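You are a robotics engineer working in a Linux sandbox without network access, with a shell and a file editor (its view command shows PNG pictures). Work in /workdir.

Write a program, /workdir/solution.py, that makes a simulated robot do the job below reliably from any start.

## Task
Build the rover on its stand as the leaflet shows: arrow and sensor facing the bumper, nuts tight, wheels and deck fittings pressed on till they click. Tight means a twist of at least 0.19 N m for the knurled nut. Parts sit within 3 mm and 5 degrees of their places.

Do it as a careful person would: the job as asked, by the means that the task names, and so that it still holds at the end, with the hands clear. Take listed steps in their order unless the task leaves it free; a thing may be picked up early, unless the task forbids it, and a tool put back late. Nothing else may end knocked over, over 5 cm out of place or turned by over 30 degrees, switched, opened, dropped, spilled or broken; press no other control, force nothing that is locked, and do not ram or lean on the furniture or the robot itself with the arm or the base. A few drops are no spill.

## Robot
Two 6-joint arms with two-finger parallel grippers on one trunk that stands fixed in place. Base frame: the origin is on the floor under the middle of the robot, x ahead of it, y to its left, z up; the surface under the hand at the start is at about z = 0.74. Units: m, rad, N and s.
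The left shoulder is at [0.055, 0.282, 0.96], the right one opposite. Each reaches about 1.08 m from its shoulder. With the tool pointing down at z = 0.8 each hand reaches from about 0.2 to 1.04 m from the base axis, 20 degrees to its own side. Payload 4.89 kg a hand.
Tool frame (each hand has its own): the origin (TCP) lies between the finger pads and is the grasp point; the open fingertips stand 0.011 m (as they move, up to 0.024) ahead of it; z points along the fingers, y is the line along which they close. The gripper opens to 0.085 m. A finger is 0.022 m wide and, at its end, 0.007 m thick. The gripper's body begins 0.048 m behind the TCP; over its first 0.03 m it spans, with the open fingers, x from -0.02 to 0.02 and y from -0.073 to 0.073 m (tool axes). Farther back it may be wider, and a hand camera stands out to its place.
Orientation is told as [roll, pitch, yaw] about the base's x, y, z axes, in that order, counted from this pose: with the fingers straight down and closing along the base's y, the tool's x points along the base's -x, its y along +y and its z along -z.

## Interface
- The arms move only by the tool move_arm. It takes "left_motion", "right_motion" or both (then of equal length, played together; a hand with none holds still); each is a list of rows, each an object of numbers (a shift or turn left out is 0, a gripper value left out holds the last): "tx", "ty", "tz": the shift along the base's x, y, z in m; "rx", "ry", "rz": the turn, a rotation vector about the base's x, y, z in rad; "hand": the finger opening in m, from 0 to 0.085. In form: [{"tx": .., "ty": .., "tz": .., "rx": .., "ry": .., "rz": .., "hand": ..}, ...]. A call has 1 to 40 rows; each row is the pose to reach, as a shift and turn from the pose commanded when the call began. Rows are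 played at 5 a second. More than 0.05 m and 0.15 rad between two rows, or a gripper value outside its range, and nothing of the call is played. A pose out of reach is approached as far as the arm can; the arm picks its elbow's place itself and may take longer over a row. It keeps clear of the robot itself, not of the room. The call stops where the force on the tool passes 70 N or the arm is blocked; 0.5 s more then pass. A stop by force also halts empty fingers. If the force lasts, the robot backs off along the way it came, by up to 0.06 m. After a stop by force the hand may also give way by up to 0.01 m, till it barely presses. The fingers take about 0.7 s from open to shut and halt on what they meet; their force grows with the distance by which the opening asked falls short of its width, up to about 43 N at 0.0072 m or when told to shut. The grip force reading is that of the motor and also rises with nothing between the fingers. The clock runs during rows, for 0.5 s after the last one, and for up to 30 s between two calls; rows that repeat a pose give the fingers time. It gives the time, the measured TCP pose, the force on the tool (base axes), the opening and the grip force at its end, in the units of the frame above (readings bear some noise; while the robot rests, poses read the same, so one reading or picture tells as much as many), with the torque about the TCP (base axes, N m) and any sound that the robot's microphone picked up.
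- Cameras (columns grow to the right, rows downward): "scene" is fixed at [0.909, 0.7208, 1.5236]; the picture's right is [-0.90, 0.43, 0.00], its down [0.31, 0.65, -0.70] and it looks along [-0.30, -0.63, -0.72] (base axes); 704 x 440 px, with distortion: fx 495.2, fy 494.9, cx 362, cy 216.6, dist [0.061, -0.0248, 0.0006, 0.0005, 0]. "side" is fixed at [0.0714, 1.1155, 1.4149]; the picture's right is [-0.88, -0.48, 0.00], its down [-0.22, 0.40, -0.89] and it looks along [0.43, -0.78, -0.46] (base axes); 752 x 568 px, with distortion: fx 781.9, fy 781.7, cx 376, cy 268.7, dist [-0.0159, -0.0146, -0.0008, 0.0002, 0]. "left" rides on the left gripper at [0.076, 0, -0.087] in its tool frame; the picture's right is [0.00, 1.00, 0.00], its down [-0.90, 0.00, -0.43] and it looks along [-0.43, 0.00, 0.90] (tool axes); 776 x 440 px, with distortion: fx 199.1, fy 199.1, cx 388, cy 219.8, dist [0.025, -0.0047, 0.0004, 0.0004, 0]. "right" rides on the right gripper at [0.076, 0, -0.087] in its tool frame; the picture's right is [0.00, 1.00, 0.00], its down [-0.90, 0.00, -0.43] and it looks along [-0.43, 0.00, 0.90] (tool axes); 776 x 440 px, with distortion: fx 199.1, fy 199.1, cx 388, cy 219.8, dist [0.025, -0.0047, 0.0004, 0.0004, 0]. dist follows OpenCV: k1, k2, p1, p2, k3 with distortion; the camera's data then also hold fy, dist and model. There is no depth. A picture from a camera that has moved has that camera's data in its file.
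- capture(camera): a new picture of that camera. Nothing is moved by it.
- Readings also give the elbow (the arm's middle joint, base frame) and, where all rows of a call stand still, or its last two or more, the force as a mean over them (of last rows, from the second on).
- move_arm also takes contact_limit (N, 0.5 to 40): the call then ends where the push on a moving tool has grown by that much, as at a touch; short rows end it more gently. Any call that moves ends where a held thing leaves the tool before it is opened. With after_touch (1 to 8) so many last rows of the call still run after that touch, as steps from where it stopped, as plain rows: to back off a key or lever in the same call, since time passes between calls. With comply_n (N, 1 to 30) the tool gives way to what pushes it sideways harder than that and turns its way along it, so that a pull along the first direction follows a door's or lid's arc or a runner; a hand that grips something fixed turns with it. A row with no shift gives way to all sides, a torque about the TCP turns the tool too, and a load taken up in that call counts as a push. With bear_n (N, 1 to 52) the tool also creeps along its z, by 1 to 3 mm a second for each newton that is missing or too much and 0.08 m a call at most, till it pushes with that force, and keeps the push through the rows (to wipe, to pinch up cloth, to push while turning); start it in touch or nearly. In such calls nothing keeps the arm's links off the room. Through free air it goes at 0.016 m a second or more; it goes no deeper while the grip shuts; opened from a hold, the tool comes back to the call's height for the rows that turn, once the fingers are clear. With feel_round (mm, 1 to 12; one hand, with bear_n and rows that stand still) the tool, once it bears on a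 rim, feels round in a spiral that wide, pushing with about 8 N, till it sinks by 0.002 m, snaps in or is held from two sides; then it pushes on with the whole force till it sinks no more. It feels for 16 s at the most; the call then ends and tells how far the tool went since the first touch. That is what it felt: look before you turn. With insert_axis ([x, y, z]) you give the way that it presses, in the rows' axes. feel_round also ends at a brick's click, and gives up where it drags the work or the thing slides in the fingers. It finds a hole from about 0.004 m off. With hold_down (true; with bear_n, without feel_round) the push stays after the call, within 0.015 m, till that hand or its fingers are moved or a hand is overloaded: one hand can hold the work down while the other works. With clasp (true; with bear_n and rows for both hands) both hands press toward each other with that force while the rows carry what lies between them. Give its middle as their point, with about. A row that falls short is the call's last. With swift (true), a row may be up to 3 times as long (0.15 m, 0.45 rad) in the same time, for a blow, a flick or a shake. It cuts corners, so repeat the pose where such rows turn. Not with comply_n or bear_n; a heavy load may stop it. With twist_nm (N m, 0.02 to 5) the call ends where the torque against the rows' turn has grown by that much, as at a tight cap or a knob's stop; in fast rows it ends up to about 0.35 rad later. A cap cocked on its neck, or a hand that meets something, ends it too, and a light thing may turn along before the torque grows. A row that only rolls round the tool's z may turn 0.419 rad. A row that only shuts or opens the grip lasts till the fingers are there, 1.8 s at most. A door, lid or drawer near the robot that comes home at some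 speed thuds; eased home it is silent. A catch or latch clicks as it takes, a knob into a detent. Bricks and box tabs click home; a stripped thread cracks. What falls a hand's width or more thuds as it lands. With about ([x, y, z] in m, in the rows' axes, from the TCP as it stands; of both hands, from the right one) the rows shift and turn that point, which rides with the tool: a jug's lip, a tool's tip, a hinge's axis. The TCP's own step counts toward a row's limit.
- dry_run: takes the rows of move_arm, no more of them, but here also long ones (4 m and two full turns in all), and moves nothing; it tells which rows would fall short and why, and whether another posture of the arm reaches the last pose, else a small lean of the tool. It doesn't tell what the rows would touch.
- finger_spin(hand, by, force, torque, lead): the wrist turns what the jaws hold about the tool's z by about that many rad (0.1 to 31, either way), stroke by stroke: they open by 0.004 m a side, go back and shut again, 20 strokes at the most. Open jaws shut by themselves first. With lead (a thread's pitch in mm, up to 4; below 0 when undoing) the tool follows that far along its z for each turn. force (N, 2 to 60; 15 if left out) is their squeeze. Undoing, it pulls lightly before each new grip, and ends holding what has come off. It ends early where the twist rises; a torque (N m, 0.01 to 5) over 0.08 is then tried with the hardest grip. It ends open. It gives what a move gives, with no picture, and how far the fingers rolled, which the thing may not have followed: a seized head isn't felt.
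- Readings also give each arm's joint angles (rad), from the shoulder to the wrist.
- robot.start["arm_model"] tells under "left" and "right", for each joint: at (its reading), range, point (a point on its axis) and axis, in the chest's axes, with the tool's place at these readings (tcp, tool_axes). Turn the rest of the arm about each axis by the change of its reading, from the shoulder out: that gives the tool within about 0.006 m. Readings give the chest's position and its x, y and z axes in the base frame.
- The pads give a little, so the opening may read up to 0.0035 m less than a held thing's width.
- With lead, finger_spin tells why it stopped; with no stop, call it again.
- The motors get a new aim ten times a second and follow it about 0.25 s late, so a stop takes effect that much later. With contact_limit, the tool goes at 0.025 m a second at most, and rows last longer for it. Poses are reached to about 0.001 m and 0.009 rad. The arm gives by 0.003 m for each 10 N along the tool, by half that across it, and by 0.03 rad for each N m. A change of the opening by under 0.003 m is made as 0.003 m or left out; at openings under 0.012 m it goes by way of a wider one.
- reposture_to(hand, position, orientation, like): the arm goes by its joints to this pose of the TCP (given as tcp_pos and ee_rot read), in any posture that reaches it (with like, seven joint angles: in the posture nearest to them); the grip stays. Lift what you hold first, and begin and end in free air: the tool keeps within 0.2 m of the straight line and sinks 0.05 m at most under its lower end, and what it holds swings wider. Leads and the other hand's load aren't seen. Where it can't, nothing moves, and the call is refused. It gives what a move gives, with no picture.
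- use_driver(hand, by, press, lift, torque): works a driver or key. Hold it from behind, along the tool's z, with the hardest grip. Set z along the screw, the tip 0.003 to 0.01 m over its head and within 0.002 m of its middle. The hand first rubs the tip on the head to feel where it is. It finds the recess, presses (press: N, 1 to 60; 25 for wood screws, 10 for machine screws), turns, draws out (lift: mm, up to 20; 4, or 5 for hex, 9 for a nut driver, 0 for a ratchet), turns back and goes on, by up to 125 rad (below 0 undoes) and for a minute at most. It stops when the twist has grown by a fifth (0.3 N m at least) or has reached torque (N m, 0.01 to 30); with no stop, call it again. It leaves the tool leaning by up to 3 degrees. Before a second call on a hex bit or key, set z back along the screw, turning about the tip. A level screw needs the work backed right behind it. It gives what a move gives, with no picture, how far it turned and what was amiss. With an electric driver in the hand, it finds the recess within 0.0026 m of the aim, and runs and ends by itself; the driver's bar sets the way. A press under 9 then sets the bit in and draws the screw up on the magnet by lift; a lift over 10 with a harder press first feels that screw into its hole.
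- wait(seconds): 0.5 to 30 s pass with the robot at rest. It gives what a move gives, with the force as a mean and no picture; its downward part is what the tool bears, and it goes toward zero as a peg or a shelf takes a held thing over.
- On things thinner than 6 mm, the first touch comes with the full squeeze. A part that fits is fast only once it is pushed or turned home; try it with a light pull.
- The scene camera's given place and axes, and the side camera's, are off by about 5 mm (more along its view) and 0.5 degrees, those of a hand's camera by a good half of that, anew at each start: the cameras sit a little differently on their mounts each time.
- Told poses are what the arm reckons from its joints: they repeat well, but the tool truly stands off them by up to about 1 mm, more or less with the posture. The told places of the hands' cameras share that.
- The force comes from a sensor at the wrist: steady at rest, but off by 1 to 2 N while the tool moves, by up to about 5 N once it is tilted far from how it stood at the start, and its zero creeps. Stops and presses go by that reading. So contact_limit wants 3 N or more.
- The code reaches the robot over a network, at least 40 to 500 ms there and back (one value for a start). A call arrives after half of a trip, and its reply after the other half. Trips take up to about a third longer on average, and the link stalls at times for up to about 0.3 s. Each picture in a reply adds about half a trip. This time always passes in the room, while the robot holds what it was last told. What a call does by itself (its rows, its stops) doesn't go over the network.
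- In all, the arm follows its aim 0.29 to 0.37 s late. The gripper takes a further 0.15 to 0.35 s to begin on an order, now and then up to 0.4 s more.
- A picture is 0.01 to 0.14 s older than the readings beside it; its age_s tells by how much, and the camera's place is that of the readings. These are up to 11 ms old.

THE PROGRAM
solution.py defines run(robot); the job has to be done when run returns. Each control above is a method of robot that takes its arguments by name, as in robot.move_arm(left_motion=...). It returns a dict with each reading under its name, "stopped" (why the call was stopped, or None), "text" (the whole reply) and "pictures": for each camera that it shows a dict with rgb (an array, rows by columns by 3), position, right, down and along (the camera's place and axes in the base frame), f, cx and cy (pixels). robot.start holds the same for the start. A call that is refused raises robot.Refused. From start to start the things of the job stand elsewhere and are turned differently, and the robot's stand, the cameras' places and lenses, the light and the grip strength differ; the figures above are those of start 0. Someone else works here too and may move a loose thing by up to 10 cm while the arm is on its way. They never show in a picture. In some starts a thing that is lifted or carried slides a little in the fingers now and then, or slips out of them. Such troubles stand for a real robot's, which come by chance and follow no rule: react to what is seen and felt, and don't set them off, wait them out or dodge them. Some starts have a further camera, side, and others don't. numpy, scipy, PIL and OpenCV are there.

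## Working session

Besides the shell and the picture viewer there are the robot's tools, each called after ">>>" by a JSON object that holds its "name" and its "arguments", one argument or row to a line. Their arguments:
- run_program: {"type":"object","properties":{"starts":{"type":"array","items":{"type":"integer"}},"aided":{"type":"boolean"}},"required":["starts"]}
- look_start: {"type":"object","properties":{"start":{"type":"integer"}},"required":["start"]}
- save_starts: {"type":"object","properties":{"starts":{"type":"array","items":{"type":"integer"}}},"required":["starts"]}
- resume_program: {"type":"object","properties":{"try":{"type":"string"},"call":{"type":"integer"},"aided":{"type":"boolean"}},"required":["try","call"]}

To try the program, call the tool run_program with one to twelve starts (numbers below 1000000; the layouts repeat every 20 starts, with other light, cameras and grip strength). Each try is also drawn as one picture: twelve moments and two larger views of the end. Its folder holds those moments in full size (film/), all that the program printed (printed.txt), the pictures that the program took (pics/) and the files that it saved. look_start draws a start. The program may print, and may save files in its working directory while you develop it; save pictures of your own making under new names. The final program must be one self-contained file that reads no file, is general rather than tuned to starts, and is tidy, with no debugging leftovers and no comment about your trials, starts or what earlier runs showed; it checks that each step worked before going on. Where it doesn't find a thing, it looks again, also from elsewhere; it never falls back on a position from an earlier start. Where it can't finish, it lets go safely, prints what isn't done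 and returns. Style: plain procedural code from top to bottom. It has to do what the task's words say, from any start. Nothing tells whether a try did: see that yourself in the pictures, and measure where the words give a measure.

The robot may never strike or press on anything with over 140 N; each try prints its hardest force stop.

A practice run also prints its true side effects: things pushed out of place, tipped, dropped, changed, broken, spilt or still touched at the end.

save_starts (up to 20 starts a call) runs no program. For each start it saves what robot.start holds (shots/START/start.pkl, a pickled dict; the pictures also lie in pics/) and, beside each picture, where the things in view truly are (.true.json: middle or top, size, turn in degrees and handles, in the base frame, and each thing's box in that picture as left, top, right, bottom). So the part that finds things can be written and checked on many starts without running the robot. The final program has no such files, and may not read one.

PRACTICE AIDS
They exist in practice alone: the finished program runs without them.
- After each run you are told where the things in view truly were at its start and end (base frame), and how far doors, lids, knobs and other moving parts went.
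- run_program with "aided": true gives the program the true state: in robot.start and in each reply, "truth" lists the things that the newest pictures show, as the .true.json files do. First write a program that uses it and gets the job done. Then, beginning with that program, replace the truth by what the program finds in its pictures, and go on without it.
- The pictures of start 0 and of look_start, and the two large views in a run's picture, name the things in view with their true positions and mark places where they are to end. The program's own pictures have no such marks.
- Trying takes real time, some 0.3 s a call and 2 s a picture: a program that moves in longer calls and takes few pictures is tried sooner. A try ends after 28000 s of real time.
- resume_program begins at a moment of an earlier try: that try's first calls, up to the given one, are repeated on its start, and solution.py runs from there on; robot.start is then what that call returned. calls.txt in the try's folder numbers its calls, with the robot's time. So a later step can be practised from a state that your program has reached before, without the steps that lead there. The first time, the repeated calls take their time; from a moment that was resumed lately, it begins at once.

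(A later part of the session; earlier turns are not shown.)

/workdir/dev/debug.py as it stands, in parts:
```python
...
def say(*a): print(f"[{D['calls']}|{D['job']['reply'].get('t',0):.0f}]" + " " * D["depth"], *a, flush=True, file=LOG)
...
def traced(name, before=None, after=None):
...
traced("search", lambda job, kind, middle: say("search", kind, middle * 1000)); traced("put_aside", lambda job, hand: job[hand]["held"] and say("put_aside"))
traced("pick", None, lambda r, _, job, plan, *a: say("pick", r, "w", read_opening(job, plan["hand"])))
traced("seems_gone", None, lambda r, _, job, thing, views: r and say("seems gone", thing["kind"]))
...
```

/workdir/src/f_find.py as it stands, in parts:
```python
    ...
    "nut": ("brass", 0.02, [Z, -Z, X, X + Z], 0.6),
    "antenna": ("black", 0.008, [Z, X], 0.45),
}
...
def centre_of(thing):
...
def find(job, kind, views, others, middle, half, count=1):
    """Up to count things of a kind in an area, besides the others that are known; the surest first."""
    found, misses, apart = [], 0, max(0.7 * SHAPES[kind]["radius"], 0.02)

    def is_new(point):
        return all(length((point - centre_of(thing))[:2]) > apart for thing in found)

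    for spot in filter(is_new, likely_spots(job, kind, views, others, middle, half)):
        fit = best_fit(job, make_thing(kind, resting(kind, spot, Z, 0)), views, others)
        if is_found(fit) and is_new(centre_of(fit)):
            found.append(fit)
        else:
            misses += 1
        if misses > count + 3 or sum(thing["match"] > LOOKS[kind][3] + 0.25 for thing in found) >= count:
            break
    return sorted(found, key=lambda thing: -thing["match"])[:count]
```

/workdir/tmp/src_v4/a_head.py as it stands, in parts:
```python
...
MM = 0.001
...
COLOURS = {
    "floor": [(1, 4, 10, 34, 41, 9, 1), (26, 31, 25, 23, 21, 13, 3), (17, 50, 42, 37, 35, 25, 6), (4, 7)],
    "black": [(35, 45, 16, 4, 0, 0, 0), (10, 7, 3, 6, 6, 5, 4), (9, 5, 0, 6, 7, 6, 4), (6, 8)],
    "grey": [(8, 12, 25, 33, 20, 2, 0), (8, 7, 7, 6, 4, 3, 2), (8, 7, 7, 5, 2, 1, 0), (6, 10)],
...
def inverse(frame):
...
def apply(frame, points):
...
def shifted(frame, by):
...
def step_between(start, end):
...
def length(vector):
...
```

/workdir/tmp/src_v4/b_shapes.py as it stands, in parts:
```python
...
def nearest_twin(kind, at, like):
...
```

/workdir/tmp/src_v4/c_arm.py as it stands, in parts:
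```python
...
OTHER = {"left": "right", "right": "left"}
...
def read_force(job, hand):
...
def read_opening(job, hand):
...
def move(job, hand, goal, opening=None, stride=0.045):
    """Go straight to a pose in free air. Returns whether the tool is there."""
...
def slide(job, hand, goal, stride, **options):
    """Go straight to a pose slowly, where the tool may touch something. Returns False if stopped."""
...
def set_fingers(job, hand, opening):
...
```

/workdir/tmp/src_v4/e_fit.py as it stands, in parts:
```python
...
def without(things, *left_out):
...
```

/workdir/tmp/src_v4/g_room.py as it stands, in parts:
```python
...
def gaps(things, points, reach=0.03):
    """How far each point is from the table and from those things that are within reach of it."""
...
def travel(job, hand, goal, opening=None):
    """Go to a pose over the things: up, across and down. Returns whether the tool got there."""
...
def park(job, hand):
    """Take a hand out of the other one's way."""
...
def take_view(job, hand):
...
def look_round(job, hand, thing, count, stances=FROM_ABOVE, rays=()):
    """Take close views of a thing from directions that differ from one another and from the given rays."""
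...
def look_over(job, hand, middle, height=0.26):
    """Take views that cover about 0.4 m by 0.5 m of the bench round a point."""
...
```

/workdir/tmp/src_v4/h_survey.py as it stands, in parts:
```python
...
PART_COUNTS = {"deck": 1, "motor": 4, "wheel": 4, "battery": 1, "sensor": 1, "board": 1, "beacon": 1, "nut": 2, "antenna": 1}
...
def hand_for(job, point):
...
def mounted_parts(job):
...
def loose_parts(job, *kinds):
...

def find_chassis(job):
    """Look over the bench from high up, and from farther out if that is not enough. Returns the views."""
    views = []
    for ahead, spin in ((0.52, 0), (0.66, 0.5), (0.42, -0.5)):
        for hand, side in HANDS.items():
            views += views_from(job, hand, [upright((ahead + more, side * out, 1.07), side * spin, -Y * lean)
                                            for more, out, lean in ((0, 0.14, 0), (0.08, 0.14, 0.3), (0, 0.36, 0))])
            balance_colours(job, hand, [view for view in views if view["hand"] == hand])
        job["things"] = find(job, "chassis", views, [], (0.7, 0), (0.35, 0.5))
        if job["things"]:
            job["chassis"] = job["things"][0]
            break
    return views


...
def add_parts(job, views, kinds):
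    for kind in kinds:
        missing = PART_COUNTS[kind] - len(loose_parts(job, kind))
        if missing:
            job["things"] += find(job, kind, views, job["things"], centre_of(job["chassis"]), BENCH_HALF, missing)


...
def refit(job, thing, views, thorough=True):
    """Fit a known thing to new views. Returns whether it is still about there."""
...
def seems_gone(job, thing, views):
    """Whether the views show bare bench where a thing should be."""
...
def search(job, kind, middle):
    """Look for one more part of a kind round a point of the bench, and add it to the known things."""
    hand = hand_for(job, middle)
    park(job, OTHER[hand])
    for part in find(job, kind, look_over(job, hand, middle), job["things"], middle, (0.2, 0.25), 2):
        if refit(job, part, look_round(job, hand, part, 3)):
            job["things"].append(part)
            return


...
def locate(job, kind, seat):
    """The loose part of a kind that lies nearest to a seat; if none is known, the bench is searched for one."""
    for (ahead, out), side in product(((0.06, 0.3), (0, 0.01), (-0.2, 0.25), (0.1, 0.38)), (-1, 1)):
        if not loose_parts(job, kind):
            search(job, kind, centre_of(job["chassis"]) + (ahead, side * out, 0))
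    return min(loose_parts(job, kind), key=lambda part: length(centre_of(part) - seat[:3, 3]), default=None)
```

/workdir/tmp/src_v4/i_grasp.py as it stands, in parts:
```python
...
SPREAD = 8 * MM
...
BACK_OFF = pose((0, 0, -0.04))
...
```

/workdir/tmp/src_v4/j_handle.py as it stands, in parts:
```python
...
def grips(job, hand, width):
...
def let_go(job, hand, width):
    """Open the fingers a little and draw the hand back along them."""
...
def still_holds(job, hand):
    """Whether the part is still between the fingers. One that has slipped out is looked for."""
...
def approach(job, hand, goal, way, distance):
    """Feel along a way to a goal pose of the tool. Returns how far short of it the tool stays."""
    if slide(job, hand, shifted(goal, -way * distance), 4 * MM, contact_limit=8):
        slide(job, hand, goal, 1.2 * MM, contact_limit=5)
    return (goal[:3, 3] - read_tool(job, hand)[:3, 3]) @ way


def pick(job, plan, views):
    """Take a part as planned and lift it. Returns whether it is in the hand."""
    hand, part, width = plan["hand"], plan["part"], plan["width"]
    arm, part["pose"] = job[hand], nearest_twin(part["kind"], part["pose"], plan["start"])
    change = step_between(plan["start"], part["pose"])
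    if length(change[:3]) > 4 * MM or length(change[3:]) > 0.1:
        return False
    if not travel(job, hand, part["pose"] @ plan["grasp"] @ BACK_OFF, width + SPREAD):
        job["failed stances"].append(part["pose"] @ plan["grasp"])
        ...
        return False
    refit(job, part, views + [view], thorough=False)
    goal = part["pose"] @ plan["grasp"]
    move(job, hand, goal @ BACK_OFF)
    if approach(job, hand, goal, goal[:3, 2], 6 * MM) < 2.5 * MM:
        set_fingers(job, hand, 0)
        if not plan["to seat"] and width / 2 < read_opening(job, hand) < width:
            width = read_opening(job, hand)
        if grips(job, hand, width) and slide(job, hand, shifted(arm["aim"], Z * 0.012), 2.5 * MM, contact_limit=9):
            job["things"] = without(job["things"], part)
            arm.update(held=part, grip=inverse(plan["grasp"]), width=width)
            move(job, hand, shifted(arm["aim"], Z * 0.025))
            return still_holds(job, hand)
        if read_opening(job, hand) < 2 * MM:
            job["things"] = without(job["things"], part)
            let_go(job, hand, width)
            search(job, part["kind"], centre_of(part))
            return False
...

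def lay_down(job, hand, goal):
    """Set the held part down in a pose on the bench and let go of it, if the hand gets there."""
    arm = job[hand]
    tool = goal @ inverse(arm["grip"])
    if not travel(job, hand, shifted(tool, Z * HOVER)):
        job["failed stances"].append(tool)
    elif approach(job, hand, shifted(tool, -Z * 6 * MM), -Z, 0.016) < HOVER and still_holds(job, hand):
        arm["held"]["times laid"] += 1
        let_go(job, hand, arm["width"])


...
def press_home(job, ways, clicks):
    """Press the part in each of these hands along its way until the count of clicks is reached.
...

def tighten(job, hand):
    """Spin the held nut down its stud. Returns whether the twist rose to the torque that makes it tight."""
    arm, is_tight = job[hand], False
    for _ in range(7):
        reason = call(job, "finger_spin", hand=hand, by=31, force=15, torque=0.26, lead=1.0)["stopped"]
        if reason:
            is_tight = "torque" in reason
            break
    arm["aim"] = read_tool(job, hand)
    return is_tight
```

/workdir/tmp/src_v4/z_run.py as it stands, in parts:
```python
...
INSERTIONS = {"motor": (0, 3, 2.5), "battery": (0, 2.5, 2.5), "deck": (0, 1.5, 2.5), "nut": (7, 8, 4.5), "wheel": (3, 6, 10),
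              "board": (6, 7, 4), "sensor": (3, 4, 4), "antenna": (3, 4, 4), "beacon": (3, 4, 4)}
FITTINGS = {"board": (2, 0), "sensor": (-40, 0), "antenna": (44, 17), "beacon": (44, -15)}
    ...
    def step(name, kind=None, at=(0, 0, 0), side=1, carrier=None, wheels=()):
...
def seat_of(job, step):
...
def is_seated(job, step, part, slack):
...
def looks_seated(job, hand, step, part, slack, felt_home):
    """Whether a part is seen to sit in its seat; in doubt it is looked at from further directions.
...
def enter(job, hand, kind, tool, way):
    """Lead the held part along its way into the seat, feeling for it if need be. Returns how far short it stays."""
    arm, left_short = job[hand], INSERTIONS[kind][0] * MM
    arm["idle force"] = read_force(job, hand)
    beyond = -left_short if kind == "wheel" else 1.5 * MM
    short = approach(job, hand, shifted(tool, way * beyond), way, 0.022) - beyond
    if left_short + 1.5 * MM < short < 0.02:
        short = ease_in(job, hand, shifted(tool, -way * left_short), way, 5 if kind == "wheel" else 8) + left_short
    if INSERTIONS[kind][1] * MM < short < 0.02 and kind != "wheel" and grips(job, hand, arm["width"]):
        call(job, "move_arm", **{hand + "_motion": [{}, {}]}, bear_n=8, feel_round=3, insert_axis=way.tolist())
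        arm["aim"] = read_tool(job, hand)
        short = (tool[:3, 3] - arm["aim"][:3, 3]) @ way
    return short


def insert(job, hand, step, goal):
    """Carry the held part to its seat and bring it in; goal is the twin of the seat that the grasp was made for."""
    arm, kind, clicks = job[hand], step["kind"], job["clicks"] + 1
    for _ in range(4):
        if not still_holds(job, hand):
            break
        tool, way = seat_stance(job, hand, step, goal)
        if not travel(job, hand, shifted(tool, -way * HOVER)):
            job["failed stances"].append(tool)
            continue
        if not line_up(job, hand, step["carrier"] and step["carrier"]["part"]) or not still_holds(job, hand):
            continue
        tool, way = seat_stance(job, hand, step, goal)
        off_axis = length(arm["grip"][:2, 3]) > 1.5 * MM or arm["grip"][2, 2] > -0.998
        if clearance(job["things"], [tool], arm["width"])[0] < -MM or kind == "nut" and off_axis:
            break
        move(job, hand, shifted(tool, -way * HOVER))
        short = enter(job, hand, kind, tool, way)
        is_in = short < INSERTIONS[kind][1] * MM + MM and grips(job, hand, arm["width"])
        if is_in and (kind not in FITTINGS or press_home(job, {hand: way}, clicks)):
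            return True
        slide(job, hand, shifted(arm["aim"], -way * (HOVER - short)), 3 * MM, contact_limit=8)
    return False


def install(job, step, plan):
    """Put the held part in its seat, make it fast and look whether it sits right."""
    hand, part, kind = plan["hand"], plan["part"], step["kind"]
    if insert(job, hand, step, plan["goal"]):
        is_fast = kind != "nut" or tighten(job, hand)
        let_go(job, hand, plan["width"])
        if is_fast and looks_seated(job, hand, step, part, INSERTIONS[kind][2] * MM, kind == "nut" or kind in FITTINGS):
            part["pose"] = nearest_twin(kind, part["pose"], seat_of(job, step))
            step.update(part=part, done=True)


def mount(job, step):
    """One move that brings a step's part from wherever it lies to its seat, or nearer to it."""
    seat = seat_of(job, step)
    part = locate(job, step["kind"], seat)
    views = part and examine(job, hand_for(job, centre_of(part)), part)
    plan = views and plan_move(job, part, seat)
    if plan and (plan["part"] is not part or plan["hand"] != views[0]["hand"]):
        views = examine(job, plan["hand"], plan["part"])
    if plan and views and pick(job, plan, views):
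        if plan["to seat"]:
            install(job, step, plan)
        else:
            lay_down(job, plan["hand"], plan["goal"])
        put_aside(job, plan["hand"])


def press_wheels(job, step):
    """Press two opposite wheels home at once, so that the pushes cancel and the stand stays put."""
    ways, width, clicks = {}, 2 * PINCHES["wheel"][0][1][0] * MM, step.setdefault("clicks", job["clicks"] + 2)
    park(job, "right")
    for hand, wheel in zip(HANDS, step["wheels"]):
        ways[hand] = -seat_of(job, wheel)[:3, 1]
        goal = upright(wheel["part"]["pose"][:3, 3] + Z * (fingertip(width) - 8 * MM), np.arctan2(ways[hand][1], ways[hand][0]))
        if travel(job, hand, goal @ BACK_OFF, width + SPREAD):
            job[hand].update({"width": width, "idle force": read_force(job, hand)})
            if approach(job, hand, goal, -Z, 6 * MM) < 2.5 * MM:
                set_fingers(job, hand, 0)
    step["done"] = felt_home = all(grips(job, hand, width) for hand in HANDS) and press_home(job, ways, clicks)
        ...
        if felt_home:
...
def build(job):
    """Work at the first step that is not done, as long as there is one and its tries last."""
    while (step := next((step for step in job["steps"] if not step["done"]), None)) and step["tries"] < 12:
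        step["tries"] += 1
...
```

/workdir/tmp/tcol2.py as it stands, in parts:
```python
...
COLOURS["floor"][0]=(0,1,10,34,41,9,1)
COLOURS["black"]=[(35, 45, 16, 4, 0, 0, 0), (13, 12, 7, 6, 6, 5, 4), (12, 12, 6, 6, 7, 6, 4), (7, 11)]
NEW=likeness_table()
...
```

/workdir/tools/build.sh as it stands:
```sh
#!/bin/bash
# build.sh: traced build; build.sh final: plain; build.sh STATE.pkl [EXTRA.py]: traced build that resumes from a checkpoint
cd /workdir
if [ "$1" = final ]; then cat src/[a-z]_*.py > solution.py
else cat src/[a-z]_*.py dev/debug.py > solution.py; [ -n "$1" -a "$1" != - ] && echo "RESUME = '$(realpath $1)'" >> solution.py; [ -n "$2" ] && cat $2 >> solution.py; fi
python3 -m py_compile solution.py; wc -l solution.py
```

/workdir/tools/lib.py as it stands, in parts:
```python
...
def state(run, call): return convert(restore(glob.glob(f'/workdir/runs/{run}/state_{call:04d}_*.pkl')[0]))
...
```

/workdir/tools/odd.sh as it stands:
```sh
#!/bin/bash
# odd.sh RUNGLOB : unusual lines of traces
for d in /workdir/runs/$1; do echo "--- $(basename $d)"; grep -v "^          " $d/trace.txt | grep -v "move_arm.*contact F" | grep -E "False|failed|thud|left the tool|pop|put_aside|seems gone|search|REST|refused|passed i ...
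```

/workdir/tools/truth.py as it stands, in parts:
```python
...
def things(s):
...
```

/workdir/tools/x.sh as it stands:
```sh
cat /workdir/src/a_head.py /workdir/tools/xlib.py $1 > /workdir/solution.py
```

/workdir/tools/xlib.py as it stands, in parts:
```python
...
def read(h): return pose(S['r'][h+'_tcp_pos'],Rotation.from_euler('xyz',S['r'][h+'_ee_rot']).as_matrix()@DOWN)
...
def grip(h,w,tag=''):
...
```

```bash
cd /workdir && python3 - <<'E'
def sub(f, a, b, n=1):
    s=open(f).read(); assert s.count(a)>=1, (f,a); open(f,'w').write(s.replace(a,b) if n==0 else s.replace(a,b,n))
f='src/a_head.py'
sub(f,'"floor": [(1, 4, 10,','"floor": [(0, 1, 10,')
sub(f,'(10, 7, 3, 6, 6, 5, 4), (9, 5, 0, 6, 7, 6, 4), (6, 8)]','(13, 12, 7, 6, 6, 5, 4), (12, 12, 6, 6, 7, 6, 4), (7, 11)]')
f='src/f_find.py'
sub(f,'[Z, X], 0.45)','[Z, X], 0.55)')
sub(f,'misses > count + 3','misses > count + 8')
f='src/h_survey.py'
sub(f,'''def find_chassis(job):''','''def count_missing(job, kind):
    return PART_COUNTS[kind] - sum(thing["kind"] == kind for thing in job["things"])


def find_chassis(job):''')
sub(f,'''        missing = PART_COUNTS[kind] - len(loose_parts(job, kind))
        if missing:
''','''        if missing := count_missing(job, kind):
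''')
sub(f,'''    """Look for one more part of a kind round a point of the bench, and add it to the known things."""
    hand = hand_for(job, middle)
    park(job, OTHER[hand])
    for part in find(job, kind, look_over(job, hand, middle), job["things"], middle, (0.2, 0.25), 2):
        if refit(job, part, look_round(job, hand, part, 3)):
            job["things"].append(part)
            return
''','''    """Look round a point of the bench for missing parts of a kind, and add those that a close look bears out."""
    hand = hand_for(job, middle)
    park(job, OTHER[hand])
    for part in find(job, kind, look_over(job, hand, middle), job["things"], middle, (0.2, 0.25), count_missing(job, kind) + 1):
        if count_missing(job, kind) and refit(job, part, look_round(job, hand, part, 3)):
            job["things"].append(part)
''')
sub(f,'''    """The loose part of a kind that lies nearest to a seat; if none is known, the bench is searched for one."""
    for (ahead, out), side in product(((0.06, 0.3), (0, 0.01), (-0.2, 0.25), (0.1, 0.38)), (-1, 1)):
        if not loose_parts(job, kind):
            search(job, kind, centre_of(job["chassis"]) + (ahead, side * out, 0))
''','''    """The loose part of a kind that lies nearest to a seat. While any is missing, the bench is searched for it first."""
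    for (ahead, out), side in product(((0, 0.06), (0.06, 0.3), (-0.2, 0.22), (0.1, 0.4)), (-1, 1)):
        if count_missing(job, kind):
            search(job, kind, centre_of(job["chassis"]) + (ahead, side * out, 0) + job["random"].uniform(-0.04, 0.04, 3))
''')
f='src/j_handle.py'
sub(f,'''def pick(job, plan, views):''','''def way_out(job, part):
    """The least shift along the bench after which a part can be lifted without catching under the rover."""
    rover, points = [job["chassis"]] + mounted_parts(job), apply(part["pose"], part["shape"]["skin"])
    low = points[points[:, 2] < job["chassis"]["pose"][2, 3] - 3 * MM]

    def room(shift):
        stages = [shift / 2 + Z * 2 * MM] + [shift + Z * rise for rise in np.arange(4, 40, 4) * MM]
        return min(gaps(rover, low + stage).min(initial=0) for stage in stages)

    turns = np.arange(8) * np.pi / 4
    return max([np.zeros(3)] + [out * np.array([np.cos(turn), np.sin(turn), 0]) for out in (0.01, 0.02, 0.035) for turn in turns], key=room)


def lift(job, hand, part):
    """Raise a gripped part gently off what it lies on. Returns False if it is held back."""
    aside = way_out(job, part)
    shifts = [aside + Z * 2 * MM, Z * 0.012] if aside.any() else [Z * 0.012]
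    return all(slide(job, hand, shifted(job[hand]["aim"], shift), 2.5 * MM, contact_limit=9) for shift in shifts)


def pick(job, plan, views):''')
sub(f,'''slide(job, hand, shifted(arm["aim"], Z * 0.012), 2.5 * MM, contact_limit=9):
            job["things"]''','''lift(job, hand, part):
            job["things"]''')
sub('src/z_run.py','step["tries"] < 12','step["tries"] < 24')
E
cat > tmp/two.py <<'E'
exec(open('/workdir/tools/lib.py').read())
job=state('020_start218',859); p=loose_parts(job,'sensor')[0]; t=time.time(); print(way_out(job,p)*1000,time.time()-t)
for p in job['things']:
    if p['kind'] in PART_COUNTS: print(p['kind'],way_out(job,p)*1000)
E
export OMP_NUM_THREADS=1 OPENBLAS_NUM_THREADS=1; python3 tmp/two.py; python3 tmp/tfind.py | tail -22; W=150 tools/odd.sh "020_start20[0126]"
```

```text
[-10.   0.   0.] 0.4436626434326172
antenna [0. 0. 0.]
beacon [0. 0. 0.]
motor [0. 0. 0.]
motor [0. 0. 0.]
motor [0. 0. 0.]
motor [0. 0. 0.]
battery [0. 0. 0.]
deck [0. 0. 0.]
nut [0. 0. 0.]
nut [0. 0. 0.]
wheel [ 0. 35.  0.]
wheel [ -0. -35.   0.]
wheel [ 0. 35.  0.]
wheel [ -0. -35.   0.]
board [0. 0. 0.]
sensor [-10.   0.   0.]
020_start205 [808, 810, 812, 814]
0.10991740226745605 truth [ 838.07 -289.96  793.75]
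[[ 719.07  -54.96  808.  ]
 [ 686.07  -54.96  808.  ]
 [ 683.07  -36.96  782.  ]
 [ 677.07  -18.96  758.  ]
 [ 836.07 -291.96  782.  ]
 [ 719.07   -9.96  808.  ]
 [ 734.07    8.04  782.  ]
 [ 719.07  -36.96  782.  ]
 [ 695.07    8.04  808.  ]
 [ 677.07  -18.96  808.  ]]
   [719.07 -54.96 808.  ] 0 [719.07 -54.96 808.  ] [719.07 -54.96 772.35] [0. 0. 0.]
   [686.07 -54.96 808.  ] 0.33 [689.87 -59.61 798.24] [723.66 -57.53 809.43] [155.5   69.84 -22.37]
   [683.07 -36.96 782.  ] 0.21 [672.75 -27.47 783.48] [671.28 -31.08 748.04] [-5.    3.8  14.98]
   [677.07 -18.96 758.  ] 0.31 [694.33 -17.15 743.73] [729.7  -12.66 743.93] [-90.7  -62.74  97.85]
   [ 836.07 -291.96  782.  ] 0.91 [ 837.52 -290.38  786.25] [ 837.54 -290.45  750.6 ] [   0.09   -0.08 -120.89]
   [719.07  -9.96 808.  ] 0.27 [725.76 -12.26 807.34] [720.89  13.21 782.88] [ -6.49  46.32 -88.11]
   [734.07   8.04 782.  ] 0.25 [701.32  20.03 768.31] [736.96  20.67 768.23] [ 89.54  73.42 -89.41]
   [719.07 -36.96 782.  ] 0.35 [704.77 -17.14 745.52] [669.14 -15.93 745.12] [ 86.98 -77.55  91.01]
[0.16]
1.0195559881699257 [ 837.5  -290.26  759.1 ] [  0.1    0.06 -11.99] [ 838.07 -289.96  758.1 ] [   0.      0.   -179.84]
--- 020_start200
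[151|272]  travel failed left [703.3 131.7 830.6][-180.     0.1   89.8] at [702.7 167.7 860.8][179.3   0.3  89. ]
[153|275]  search motor [702.3 167.9 901. ]
[425|1052]  travel failed right [596.6  -8.3 790.1][-179.8   -0.4  -90.1] at [596.4  -8.3 810.1][-180.    -0.4  -90.1]
[427|1055]  search wheel [596.5  -8.1 850.1]
[553|1260]  search wheel [ 705.3 -211.   774.6]
[575|1290]  plan right wheel REST least 0.8 cost 1.32 w 56 pick spin -43 lean 46 room [3.9] place spin -0 lean 45 room [12.] grip [-5.  -0.  15.5] 28.
[587|1336]  travel failed right [450.3  19.  807.3][-180.   45. -180.] at [604.7 -55.  847.5][-179.7  -45.5  138.6]
[587|1336]  put_aside
[589|1340]  search wheel [626.  -73.3 875.3]
[609|1362]  plan right wheel REST least 0.8 cost 1.30 w 56 pick spin -7 lean 44 room [4.] place spin 45 lean 45 room [12.] grip [-5.   0.  15.5] 20.0s
[835|1764]  plan right beacon REST least 0.8 cost 2.44 w 18 pick spin 10 lean 14 room [3.] place spin 0 lean 15 room [4.7] grip [-8.5  0.  17.8] 30.2s
[850|1815]  search beacon [775.   32.8 845.6]
[864|1831]  pick False w 0.0848
[870|1839]  plan right beacon REST least 0.8 cost 2.14 w 18 pick spin -4 lean 4 room [3.5] place spin 0 lean 0 room [7.2] grip [14.   0.  19.9] 18.7s
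[934|1966]  cpu {'call': 7, 'travel': 9, 'fit_edges': 89, 'refined': 36, 'best_fit': 50, 'find': 36, 'fit_camera': 18, 'survey': 53, 'look_round': 14,
--- 020_start201
[392|1129]  travel failed right [ 545.7 -107.2  791.4][-179.9   -0.8  -90.6] at [ 555.5 -180.1  830.9][179.3  -0.4 -90.6]
[394|1133]  search wheel [ 555.7 -180.   871.5]
[734|1799]  plan right beacon REST least 0.8 cost 1.99 w 35 pick spin 69 lean 2 room [5.] place spin 0 lean 0 room [7.9] grip [  0.  -10.3  18.7] 15.5
--- 020_start202
[83|155]  search motor [673.3 292.8 860.7]
[97|171]  pick False w 0.0853
[113|197]  left {} | stopped in row 3 (left hand): the held thing left the tool;  F [0.3, 0.6, -0.1] w 0.0
[113|197]  travel failed left [646.2 182.7 831.6][-179.8    0.    90.1] at [645.7 182.7 861.4][-179.9   -0.1   90. ]
[115|201]  search motor [645.8 182.7 901.3]
[368|802]  plan right nut REST least 0.8 cost 0.40 w 25 pick spin -5 lean 1 room [4.4] place spin -0 lean 0 room [6.5] grip [ 0.   0.  20.4] 9.4s
[381|832]  travel failed right [514.5  71.  799.9][180.   0. 180.] at [529.8  32.6 839.9][-180.     0.2  179.2]
[381|832]  put_aside
[383|835]  search nut [529.8  32.9 879.9]
[405|858]  plan right nut REST least 0.8 cost 3.25 w 25 pick spin -120 lean 58 room [1.9] place spin -45 lean 30 room [4.3] grip [-5.6 -0.  21.2] 11.3
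[425|907]  plan right nut REST least -0.4 cost 1.56 w 25 pick spin -46 lean 46 room [3.7] place spin -0 lean 45 room [4.] grip [ 2.   0.  24.6] 10.1s
[502|1206]  travel failed left [648.9 239.1 788.2][-179.7    0.5   88.4] at [667.9 387.4 828.3][-179.4   -0.2   93.3]
[504|1210]  search wheel [668.6 387.3 868.3]
[647|1450]  search wheel [754.1 392.5 864.4]
[661|1466]  pick False w 0.0853
[830|1769]  plan right sensor REST least 0.8 cost 1.44 w 45 pick spin 61 lean 26 room [4.3] place spin 0 lean 23 room [11.1] grip [-45.7   0.   45.4] 
[844|1810]  travel failed right [483.8  69.5 804.3][ 180.    22.6 -180. ] at [759.4 -74.6 864.6][ 169.    11.9 -138. ]
[844|1810]  put_aside
[846|1814]  search sensor [758.6 -86.1 902.6]
[921|1928]  right {} | heard: thud F [-0.8, 0.1, 0.3] w 0.0244
[923|1931]  travel failed right [739.8 156.9 863.6][-179.9   14.9 -176.4] at [786.2 -16.4 889.3][-179.9   15.1 -173.6]
[925|1934]  search antenna [776.5 -17.4 928. ]
[989|2037]  plan right beacon REST least 0.8 cost 1.80 w 35 pick spin -10 lean 1 room [3.3] place spin 45 lean 0 room [5.9] grip [  0.  -10.3  16.7] 1
[1002|2067]  travel failed right [514.3  70.9 798.1][ 180.    0. -135.] at [638.6 -57.7 804.4][-179.3    0.2 -159.9]
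[1002|2067]  put_aside
[1004|2071]  search beacon [638.1 -57.6 844.5]
[1063|2164]  cpu {'call': 7, 'travel': 10, 'take_view': 6, 'fit_edges': 98, 'refined': 45, 'best_fit': 68, 'find': 48, 'fit_camera': 19, 'survey': 60,
--- 020_start206
[72|139]  seems gone motor
[72|139]  pick False w 0.0328
[78|147]  refit motor False -0.50 [599.2 304.  763.1][ 0.1 -1.4  5.9] moved [0. 0. 0.]
[78|147]  search motor [600.6 290.3 763.1]
[176|315]  travel failed left [704.2 182.6 833. ][180.   -0.1  89.8] at [629.4 336.  862.6][179.5   0.7 102.4]
[178|319]  search motor [629.1 336.1 902.6]
[307|548]  left {} | stopped in row 1 (left hand): the held thing left the tool;  F [-0.1, 0.1, -1.3] w 0.0
[307|548]  travel failed left [650.4 140.9 844.7][-180.    -0.1  179.8] at [754.3 355.9 827.8][-179.7    0.   -84.2]
[309|552]  search deck [754.1 355.8 867.8]
[402|870]  plan right nut REST least 0.8 cost 1.06 w 25 pick spin -97 lean 10 room [1.7] place spin -0 lean 45 room [4.] grip [ 7.   0.  19.6] 6.1s
[477|1158]  travel failed left [598.5 240.5 790.1][179.7   0.9  89.1] at [598.7 239.9 829.7][179.8   0.9  89.2]
[479|1162]  search wheel [598.4 241.1 870. ]
[622|1412]  travel failed left [705.7 238.8 791.3][-179.8    0.1   89.3] at [706.9 240.5 817.5][180.    0.1  89. ]
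[624|1416]  search wheel [706.  238.7 851.3]
[764|1669]  travel failed right [653.2 140.4 858.1][-179.9    0.1  -90.5] at [754.5   2.4 862.1][-178.     5.5  174.4]
[766|1672]  search board [750.5   4.4 901.5]
[797|1715]  right {} | stopped in row 1 (right hand): the held thing left the tool;  F [1.3, -0.2, -0.6] w 0.0
[797|1715]  travel failed right [653.2 140.4 858.1][-179.9    0.1  -90.5] at [ 724.8 -101.8  860.6][-177.1    0.9  177.3]
[799|1718]  search board [724.6 -99.5 900.7]
[886|1855]  search sensor [ 789.4 -122.   900.1]
[895|1865]  pick False w 0.0853
[895|1865]  search sensor [ 706.  -159.1  776.2]
[973|1984]  travel failed right [690.4 156.6 865.1][-179.7   15.2 -170.3] at [ 771.9 -146.6  889.9][-180.    15.3 -178.8]
[975|1988]  search antenna [ 761.6 -146.   928.9]
[1039|2090]  plan right beacon REST least 0.8 cost 2.41 w 18 pick spin 62 lean 11 room [3.8] place spin 0 lean 0 room [8.7] grip [-9.   0.  21.4] 15.3
[1100|2218]  cpu {'call': 8, 'travel': 10, 'take_view': 6, 'fit_edges': 101, 'refined': 48, 'best_fit': 73, 'find': 51, 'fit_camera': 19, 'survey': 56
```

```bash
cd /workdir && grep -h "finger_spin" runs/01[5-9]*/trace.txt runs/020*/trace.txt | sed 's/.*} | //; s/ F \[.*//' | sed -E 's/[-0-9.]+/N/g' | sort | uniq -c | sort -rn | cut -c1-330 | head; grep -h "finger_spin" runs/020_start21[01]/trace.txt | sed 's/{.*} | //' | cut -c1-300 | head -8; grep -h "seated.*nut" runs/019*/trace.txt runs/020*/trace.txt | cut -c1-100 | head -50
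```

```text
     94 fingers rolled: N strokes: N
     47 fingers rolled: N strokes: N stopped: the twist at the wrist rose to the torque asked for
[328|653]  finger_spin right fingers rolled: 17.802 strokes: 7 F [1.6, 0.0, 0.4] w 0.0373
[329|716]  finger_spin right fingers rolled: 15.708 strokes: 6 F [1.8, 0.0, 0.8] w 0.0363
[330|752]  finger_spin right fingers rolled: 4.625 strokes: 4 stopped: the twist at the wrist rose to the torque asked for F [1.9, -0.3, 0.2] w 0.0353
[363|869]  finger_spin right fingers rolled: 17.977 strokes: 7 F [1.6, 0.2, 0.3] w 0.0363
[364|932]  finger_spin right fingers rolled: 15.708 strokes: 6 F [2.0, -0.1, 0.2] w 0.0353
[365|968]  finger_spin right fingers rolled: 4.625 strokes: 4 stopped: the twist at the wrist rose to the torque asked for F [2.1, 0.3, 0.5] w 0.0353
[389|808]  finger_spin right fingers rolled: 17.977 strokes: 7 F [0.4, 0.1, -0.3] w 0.0375
[390|872]  finger_spin right fingers rolled: 15.708 strokes: 6 F [-0.3, -0.3, -0.2] w 0.0372
[337|756]  seated front nut False [-0.3  0.1 -0.4][1.9 4.6 0.4]
[430|985]  seated front nut True [-0.5  0.3 -0.3][1.2 2.6 0.1]
[466|1215]  seated rear nut True [-0.4  0.1  0.2][-0.8  0.8 -0.3]
[358|786]  seated front nut True [-0.4 -0.1 -0.5][-0.9  0.  -0.4]
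[394|1007]  seated rear nut True [-0.1  0.1 -0. ][-1.  -1.2  0.1]
[393|1009]  seated front nut True [-0.4  0.1 -0.5][0.4 2.6 0.3]
[507|1435]  seated rear nut True [-0.2  0.2  0. ][ 1.4 -0.6 -0.3]
[361|884]  seated front nut True [-0.3  0.  -0.3][ 0.4 -0.3  0.3]
[398|1118]  seated rear nut True [-0.3 -0.1 -0.1][-0.6  2.2  0.3]
[305|764]  seated front nut True [-0.3 -0.  -0.3][-1.4  0.3 -0.2]
[387|1108]  seated rear nut True [-0.2  0.  -0. ][-1.1  0.7  0.2]
[296|697]  seated front nut True [-0.3  0.  -0.5][-1.3 -0.2  0. ]
[359|969]  seated rear nut True [-0.1  0.2 -0.1][-0.5 -2.4  0.5]
[326|821]  seated front nut True [-0.3  0.  -0.4][-1.6  1.9 -0.3]
[407|1155]  seated rear nut True [-0.4  0.5 -0.2][ 0.3  1.3 -0.3]
[338|756]  seated front nut True [-0.   0.1 -0.4][ 1.2  1.4 -0.4]
[372|973]  seated rear nut True [-0.1  0.  -0.1][-1.5 -0.4  0.3]
[298|724]  seated front nut True [-0.5 -0.2 -0.5][-1.3  1.  -0.4]
[334|947]  seated rear nut True [-0.3  0.   0.1][-1.6  2.1 -0.2]
[339|780]  seated front nut True [-0.1  0.  -0.7][-1.6  1.5 -0.3]
[374|1002]  seated rear nut True [-0.1  0.  -0.5][ 0.1  4.  -0. ]
[309|769]  seated front nut True [-0.2  0.3 -0.2][ 2.9  2.  -0.1]
[345|997]  seated rear nut True [-0.3 -0.  -0.3][-1.3  2.6  0.4]
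[335|745]  seated front nut True [-0.2 -0.  -0.4][-1.   0.6 -0.5]
[371|958]  seated rear nut True [-0.   0.1 -0.2][ 0.4 -0.1  0.1]
[305|794]  seated front nut True [-0.3 -0.  -0.6][-0.7 -0.2  0.2]
[339|1025]  seated rear nut True [-0.3 -0.1  0.2][-0.6  1.3 -0.3]
[362|794]  seated front nut True [-0.1 -0.  -0.5][-2.1  0.6  0.4]
[484|1174]  seated rear nut True [-0.  -0.2 -0.3][-0.2  2.  -0.1]
[346|847]  seated front nut True [-0.5  0.  -0.5][-0.3  0.5 -0.4]
[405|1125]  seated rear nut True [-0.6 -0.1 -0.3][-0.6  0.8 -0.4]
[395|859]  seated front nut True [-0.2 -0.1 -0.6][-1.9 -0.2  0.3]
[457|1123]  seated rear nut True [-0.3  0.1 -0.1][ 0.3 -0.2 -0.1]
[408|962]  seated front nut True [-0.4  0.  -0.3][-1.1  0.2  0.4]
[442|1187]  seated rear nut True [ 0.1  0.1 -0.1][-1.2 -1.  -0.4]
[338|761]  seated front nut True [-0.4  0.  -0.4][-0.9  0.   0.4]
[373|978]  seated rear nut True [-0.   0.4 -0.1][ 1.  -0.3 -0.3]
[399|920]  seated front nut True [-0.3  0.1 -0.4][-1.  -0.5  0.4]
[436|1148]  seated rear nut True [-0.3  0.1 -0.1][-2.5 -0.2 -0.3]
[296|711]  seated front nut True [-0.2 -0.  -0.6][-0.7  0.  -0. ]
[458|1168]  seated rear nut True [-0.1 -0.2 -0.2][-0.8 -1.3  0.2]
[363|829]  seated front nut True [-0.2 -0.  -0.4][1.5 3.  0. ]
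[439|1102]  seated rear nut True [-0.  -0.2 -0.5][-1.3  0.7 -0.4]
[305|744]  seated front nut True [-0.   0.2 -0.4][ 1.  -1.8  0.4]
[339|967]  seated rear nut True [-0.2  0.2  0.3][ 1.3 -0.8  0.5]
```

```bash
cd /workdir && awk '/^\[34[0-9]|^\[35[0-9]|^\[36[0-9]/' runs/019_start101/trace.txt | cut -c1-220 | head -30
```

```text
[344|768]  refit nut True 1.32 [521.6  -9.3 807.5][ 0.5  0.5 79.9] moved [ 0.3  0.4 -0.4]
[344|768]  plan left nut seat least 0.8 cost 0.27 w 25 pick spin 4 lean 1 room [3.5] place spin -12 lean 0 room [4.5] grip [-0.  -0.  20.4] 1.3s
[349|778]  approach left short 0.5 off [-0.1  0.2  0.5][0.1 0.1 0.2] F [-0.1 -0.3  0.9]
[351|781]  move_arm left {'contact_limit': 9} | stopped in row 4 (left hand): contact F [-0.7, 0.1, 1.7] w 0.0247
[353|784]  pick False w 0.0328
[353|784] == front nut real 1343s
[359|790]  refit nut True 1.34 [521.8  -8.4 807.5][  0.3   0.4 -88.7] moved [ 0.2  0.9 -0. ]
[359|790]  plan left nut seat least 0.8 cost 0.28 w 25 pick spin -21 lean 1 room [3.5] place spin -27 lean 0 room [4.5] grip [-0.  -0.  20.4] 1.4s
[364|801]  approach left short -0.2 off [ 0.4 -0.  -0.2][-0.1 -0.  -0.2] F [-0.1 -0.5  0.5]
[367|806]  pick True w 0.0239
```

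```bash
cd /workdir && python3 - <<'E'
def sub(f, a, b, n=1):
    s=open(f).read(); assert s.count(a)>=1, (f,a); open(f,'w').write(s.replace(a,b) if n==0 else s.replace(a,b,n))
f='src/j_handle.py'
s=open(f).read()
a=s.index('def lift(job'); b=s.index('def lay_down')
s=s[:a]+'''def lift(job, hand):
    """Raise the gripped part gently off what it lies on. Returns whether it has come up in the hand."""
    arm = job[hand]
    aside = way_out(job, arm["held"])
    shifts = [aside + Z * 2 * MM, Z * 0.012] if aside.any() else [Z * 0.012]
    if all(slide(job, hand, shifted(arm["aim"], shift), 2.5 * MM, contact_limit=9) for shift in shifts):
        move(job, hand, shifted(arm["aim"], Z * 0.025))
    elif still_holds(job, hand):
        job["failed stances"].append(arm["aim"])
        let_go(job, hand, arm["width"])
    return still_holds(job, hand)


'''+s[b:]
a=s.index('def way_out')
s=s[:a]+'''def grip(job, plan, views):
    """Shut the hand on a part as planned. Returns whether it is between the fingers."""
    hand, part, width = plan["hand"], plan["part"], plan["width"]
    arm, part["pose"] = job[hand], nearest_twin(part["kind"], part["pose"], plan["start"])
    change = step_between(plan["start"], part["pose"])
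    if length(change[:3]) > 4 * MM or length(change[3:]) > 0.1:
        return False
    if not travel(job, hand, part["pose"] @ plan["grasp"] @ BACK_OFF, width + SPREAD):
        job["failed stances"].append(part["pose"] @ plan["grasp"])
        return False
    view = take_view(job, hand)
    if seems_gone(job, part, [view]):
        return False
    refit(job, part, views + [view], thorough=False)
    goal = part["pose"] @ plan["grasp"]
    move(job, hand, goal @ BACK_OFF)
    if approach(job, hand, goal, goal[:3, 2], 6 * MM) < 2.5 * MM:
        set_fingers(job, hand, 0)
        if not plan["to seat"] and width / 2 < read_opening(job, hand) < width:
            width = read_opening(job, hand)
        if grips(job, hand, width):
            job["things"] = without(job["things"], part)
            arm.update(held=part, grip=inverse(plan["grasp"]), width=width)
            return True
    job["failed stances"].append(goal)
    let_go(job, hand, max(width, read_opening(job, hand) - SPREAD))
    return False


'''+s[a:]
open(f,'w').write(s)
sub(f,'''    if slide(job, hand, shifted(goal, -way * distance)''','''    job[hand]["idle force"] = read_force(job, hand)
    if slide(job, hand, shifted(goal, -way * distance)''')
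sub(f,'''def tighten(job''','''def tighten(job''')
f='src/z_run.py'
sub(f,'''    arm["idle force"] = read_force(job, hand)
''','')
sub(f,'''            job[hand].update({"width": width, "idle force": read_force(job, hand)})
''','''            job[hand]["width"] = width
''')
sub(f,'''def insert(job, hand, step, goal):
    """Carry the held part to its seat and bring it in; goal is the twin of the seat that the grasp was made for."""''','''def make_fast(job, hand, step, clicks):
    """Tighten the held part or press it home, if its kind needs that now. Returns whether that went well."""
    if step["kind"] == "nut":
        return tighten(job, hand)
    return step["kind"] not in FITTINGS or press_home(job, {hand: -seat_of(job, step)[:3, 2]}, clicks)


def insert(job, hand, step, goal):
    """Carry the held part to its seat, bring it in and make it fast; goal is the twin of the seat that the grasp is for."""''')
sub(f,'''        is_in = short < INSERTIONS[kind][1] * MM + MM and grips(job, hand, arm["width"])
        if is_in and (kind not in FITTINGS or press_home(job, {hand: way}, clicks)):
''','''        if short < INSERTIONS[kind][1] * MM + MM and grips(job, hand, arm["width"]) and make_fast(job, hand, step, clicks):
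''')
s=open(f).read()
a=s.index('def install(job'); b=s.index('def mount(job')
s=s[:a]+'''def install(job, step, plan):
    """Mount the gripped part and look whether it sits right.

    A part that is in its seat already is lifted only if it proves loose, or it might take the rover along.
    """
    hand, part, kind = plan["hand"], plan["part"], step["kind"]
    slack = INSERTIONS[kind][2] * MM
    is_home = is_seated(job, step, part, slack) and make_fast(job, hand, step, job["clicks"] + 1)
    if is_home or lift(job, hand) and insert(job, hand, step, plan["goal"]):
        let_go(job, hand, plan["width"])
        if looks_seated(job, hand, step, part, slack, kind == "nut" or kind in FITTINGS):
            part["pose"] = nearest_twin(kind, part["pose"], seat_of(job, step))
            step.update(part=part, done=True)


'''+s[b:]
open(f,'w').write(s)
sub(f,'''pick(job, plan, views):
        if plan["to seat"]:
            install(job, step, plan)
        else:
''','''grip(job, plan, views):
        if plan["to seat"]:
            install(job, step, plan)
        elif lift(job, plan["hand"]):
''')
sub('dev/debug.py','''traced("pick", None, lambda r, _, job, plan, *a: say("pick", r, "w", read_opening(job, plan["hand"])))''','''traced("grip", None, lambda r, _, job, plan, *a: say("pick", r, "w", read_opening(job, plan["hand"])))
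traced("lift", None, lambda r, _, job, hand: r or say("lift False")); traced("way_out", None, lambda r, *a: r.any() and say("way_out aside", r * 1000))''')
E
sed -n 1,110p src/j_handle.py
```

```text
# ---------------------------------------------------------------- handling parts

GIVE = 0.3 * MM  # of the arm, for each newton


def grips(job, hand, width):
    return abs(read_opening(job, hand) - width) < 3.5 * MM


def let_go(job, hand, width):
    """Open the fingers a little and draw the hand back along them."""
    arm = job[hand]
    set_fingers(job, hand, width + SPREAD)
    if arm["held"]:
        job["things"].append(arm["held"])
        arm["held"]["pose"], arm["held"] = read_tool(job, hand) @ arm["grip"], None
    slide(job, hand, arm["aim"] @ BACK_OFF, 0.008)
    correct_aim(job, hand)


def still_holds(job, hand):
    """Whether the part is still between the fingers. One that has slipped out is looked for."""
    arm = job[hand]
    if arm["held"] and not grips(job, hand, arm["width"]):
        kind, arm["held"] = arm["held"]["kind"], None
        print(f"The {kind} has slipped out of the {hand} hand.")
        let_go(job, hand, max(arm["width"], read_opening(job, hand)))
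        search(job, kind, arm["aim"][:3, 3])
    return arm["held"] is not None


def approach(job, hand, goal, way, distance):
    """Feel along a way to a goal pose of the tool. Returns how far short of it the tool stays."""
    job[hand]["idle force"] = read_force(job, hand)
    if slide(job, hand, shifted(goal, -way * distance), 4 * MM, contact_limit=8):
        slide(job, hand, goal, 1.2 * MM, contact_limit=5)
    return (goal[:3, 3] - read_tool(job, hand)[:3, 3]) @ way


def grip(job, plan, views):
    """Shut the hand on a part as planned. Returns whether it is between the fingers."""
    hand, part, width = plan["hand"], plan["part"], plan["width"]
    arm, part["pose"] = job[hand], nearest_twin(part["kind"], part["pose"], plan["start"])
    change = step_between(plan["start"], part["pose"])
    if length(change[:3]) > 4 * MM or length(change[3:]) > 0.1:
        return False
    if not travel(job, hand, part["pose"] @ plan["grasp"] @ BACK_OFF, width + SPREAD):
        job["failed stances"].append(part["pose"] @ plan["grasp"])
        return False
    view = take_view(job, hand)
    if seems_gone(job, part, [view]):
        return False
    refit(job, part, views + [view], thorough=False)
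    goal = part["pose"] @ plan["grasp"]
    move(job, hand, goal @ BACK_OFF)
    if approach(job, hand, goal, goal[:3, 2], 6 * MM) < 2.5 * MM:
        set_fingers(job, hand, 0)
        if not plan["to seat"] and width / 2 < read_opening(job, hand) < width:
            width = read_opening(job, hand)
        if grips(job, hand, width):
            job["things"] = without(job["things"], part)
            arm.update(held=part, grip=inverse(plan["grasp"]), width=width)
            return True
    job["failed stances"].append(goal)
    let_go(job, hand, max(width, read_opening(job, hand) - SPREAD))
    return False


def way_out(job, part):
    """The least shift along the bench after which a part can be lifted without catching under the rover."""
    rover, points = [job["chassis"]] + mounted_parts(job), apply(part["pose"], part["shape"]["skin"])
    low = points[points[:, 2] < job["chassis"]["pose"][2, 3] - 3 * MM]

    def room(shift):
        stages = [shift / 2 + Z * 2 * MM] + [shift + Z * rise for rise in np.arange(4, 40, 4) * MM]
        return min(gaps(rover, low + stage).min(initial=0) for stage in stages)

    turns = np.arange(8) * np.pi / 4
    return max([np.zeros(3)] + [out * np.array([np.cos(turn), np.sin(turn), 0]) for out in (0.01, 0.02, 0.035) for turn in turns], key=room)


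def lift(job, hand):
    """Raise the gripped part gently off what it lies on. Returns whether it has come up in the hand."""
    arm = job[hand]
    aside = way_out(job, arm["held"])
    shifts = [aside + Z * 2 * MM, Z * 0.012] if aside.any() else [Z * 0.012]
    if all(slide(job, hand, shifted(arm["aim"], shift), 2.5 * MM, contact_limit=9) for shift in shifts):
        move(job, hand, shifted(arm["aim"], Z * 0.025))
    elif still_holds(job, hand):
        job["failed stances"].append(arm["aim"])
        let_go(job, hand, arm["width"])
    return still_holds(job, hand)


def lay_down(job, hand, goal):
    """Set the held part down in a pose on the bench and let go of it, if the hand gets there."""
    arm = job[hand]
    tool = goal @ inverse(arm["grip"])
    if not travel(job, hand, shifted(tool, Z * HOVER)):
        job["failed stances"].append(tool)
    elif approach(job, hand, shifted(tool, -Z * 6 * MM), -Z, 0.016) < HOVER and still_holds(job, hand):
        arm["held"]["times laid"] += 1
        let_go(job, hand, arm["width"])


def put_aside(job, hand):
    """Lay what a hand may still hold on the free strip of bench, as well as the grasp allows."""
    arm = job[hand]
    for up in (REST_SIDES.get(arm["held"]["kind"], [Z]) + ANY_SIDE if arm["held"] else []):
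        if not still_holds(job, hand):
```

```bash
cd /workdir && W=120 tools/odd.sh "020_start2{07,10,19}" 2>/dev/null | head -5; for r in 207 210 219; do W=110 tools/odd.sh "020_start$r" | grep -v "travel failed\|put_aside\|cpu"; done; for r in 200 202 206; do echo $r; grep -E "DROP|find |search" runs/020_start$r/trace.txt | sed 's/np.float64//g; s/array//g; s/   */ /g' | grep -B2 -A2 "find.*\[\]" | cut -c1-120; done
```

```text
--- 020_start2{07,10,19}
--- 020_start207
[118|248]  line_up False grip change [ 8.9 -0.2  4.7][ -0.1 -27.8   0.3] [-0.2, 0.1] w 0.0252
[184|377]  search motor [706.7 217.8 861.6]
[198|397]  pick False w 0.0852
[282|560]  left {} | stopped in row 1 (left hand): the held thing left the tool;  F [-0.1, 0.1, -0.4] w 0.0592
[284|564]  search battery [610.5 360.7 892.3]
[581|1449]  search wheel [702.7 313.2 869.7]
[767|1792]  plan right sensor REST least 0.8 cost 1.47 w 45 pick spin 57 lean 23 room [3.7] place spin 90 lean
[780|1830]  search sensor [ 546.  -165.3  849.9]
[794|1848]  pick False w 0.0852
[856|1961]  right {} | heard: thud F [-2.0, -1.7, -0.2] w 0.0244
[860|1967]  search antenna [ 767.  -120.4  920.8]
--- 020_start210
[150|275]  search motor [627.6 220.9 901.8]
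[426|1070]  search wheel [ 570.6 -234.2  865.6]
[440|1087]  pick False w 0.0851
[643|1442]  search board [ 735.2 -122.2  861.6]
[657|1460]  pick False w 0.0851
[805|1703]  right {} | heard: thud F [-0.2, 0.9, -3.4] w 0.0304
[809|1709]  search beacon [ 629.5 -135.2  905.8]
[829|1734]  plan right beacon REST least 0.8 cost 2.70 w 18 pick spin -95 lean 2 room [3.] place spin -45 lean
--- 020_start219
[271|526]  seems gone nut
[271|526]  pick False w 0.0331
[361|1007]  search wheel [652.3 130.9 870.5]
[509|1267]  search wheel [749.6 245.5 869.6]
[654|1527]  search board [ 857.5 -116.4  854.3]
[668|1544]  pick False w 0.0847
[701|1619]  left FEEL the left tool went since the first touch: [-0.0004, 0.0004, -0.0015] stopped in row 2 (l
200
[422|1048] DROP wheel [-53.4 -98.1 34.4]
[427|1055] search wheel [596.5 -8.1 850.1]
[435|1063] find wheel []
[553|1260] search wheel [ 705.3 -211. 774.6]
[562|1273] find wheel [((1.29), ([598.8, -49.9, 760.2]))]
202
206
[881|1846] DROP sensor [ 134.5 -263.3 58.7]
[886|1855] search sensor [ 789.4 -122. 900.1]
[895|1865] find sensor []
[895|1865] search sensor [ 706. -159.1 776.2]
[903|1876] find sensor [((0.67), ([ 806.9, -118.7, 792.8]))]
```

```bash
cd /workdir && tools/build.sh - dev/x_drop.py
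```

```text
2013 solution.py
```

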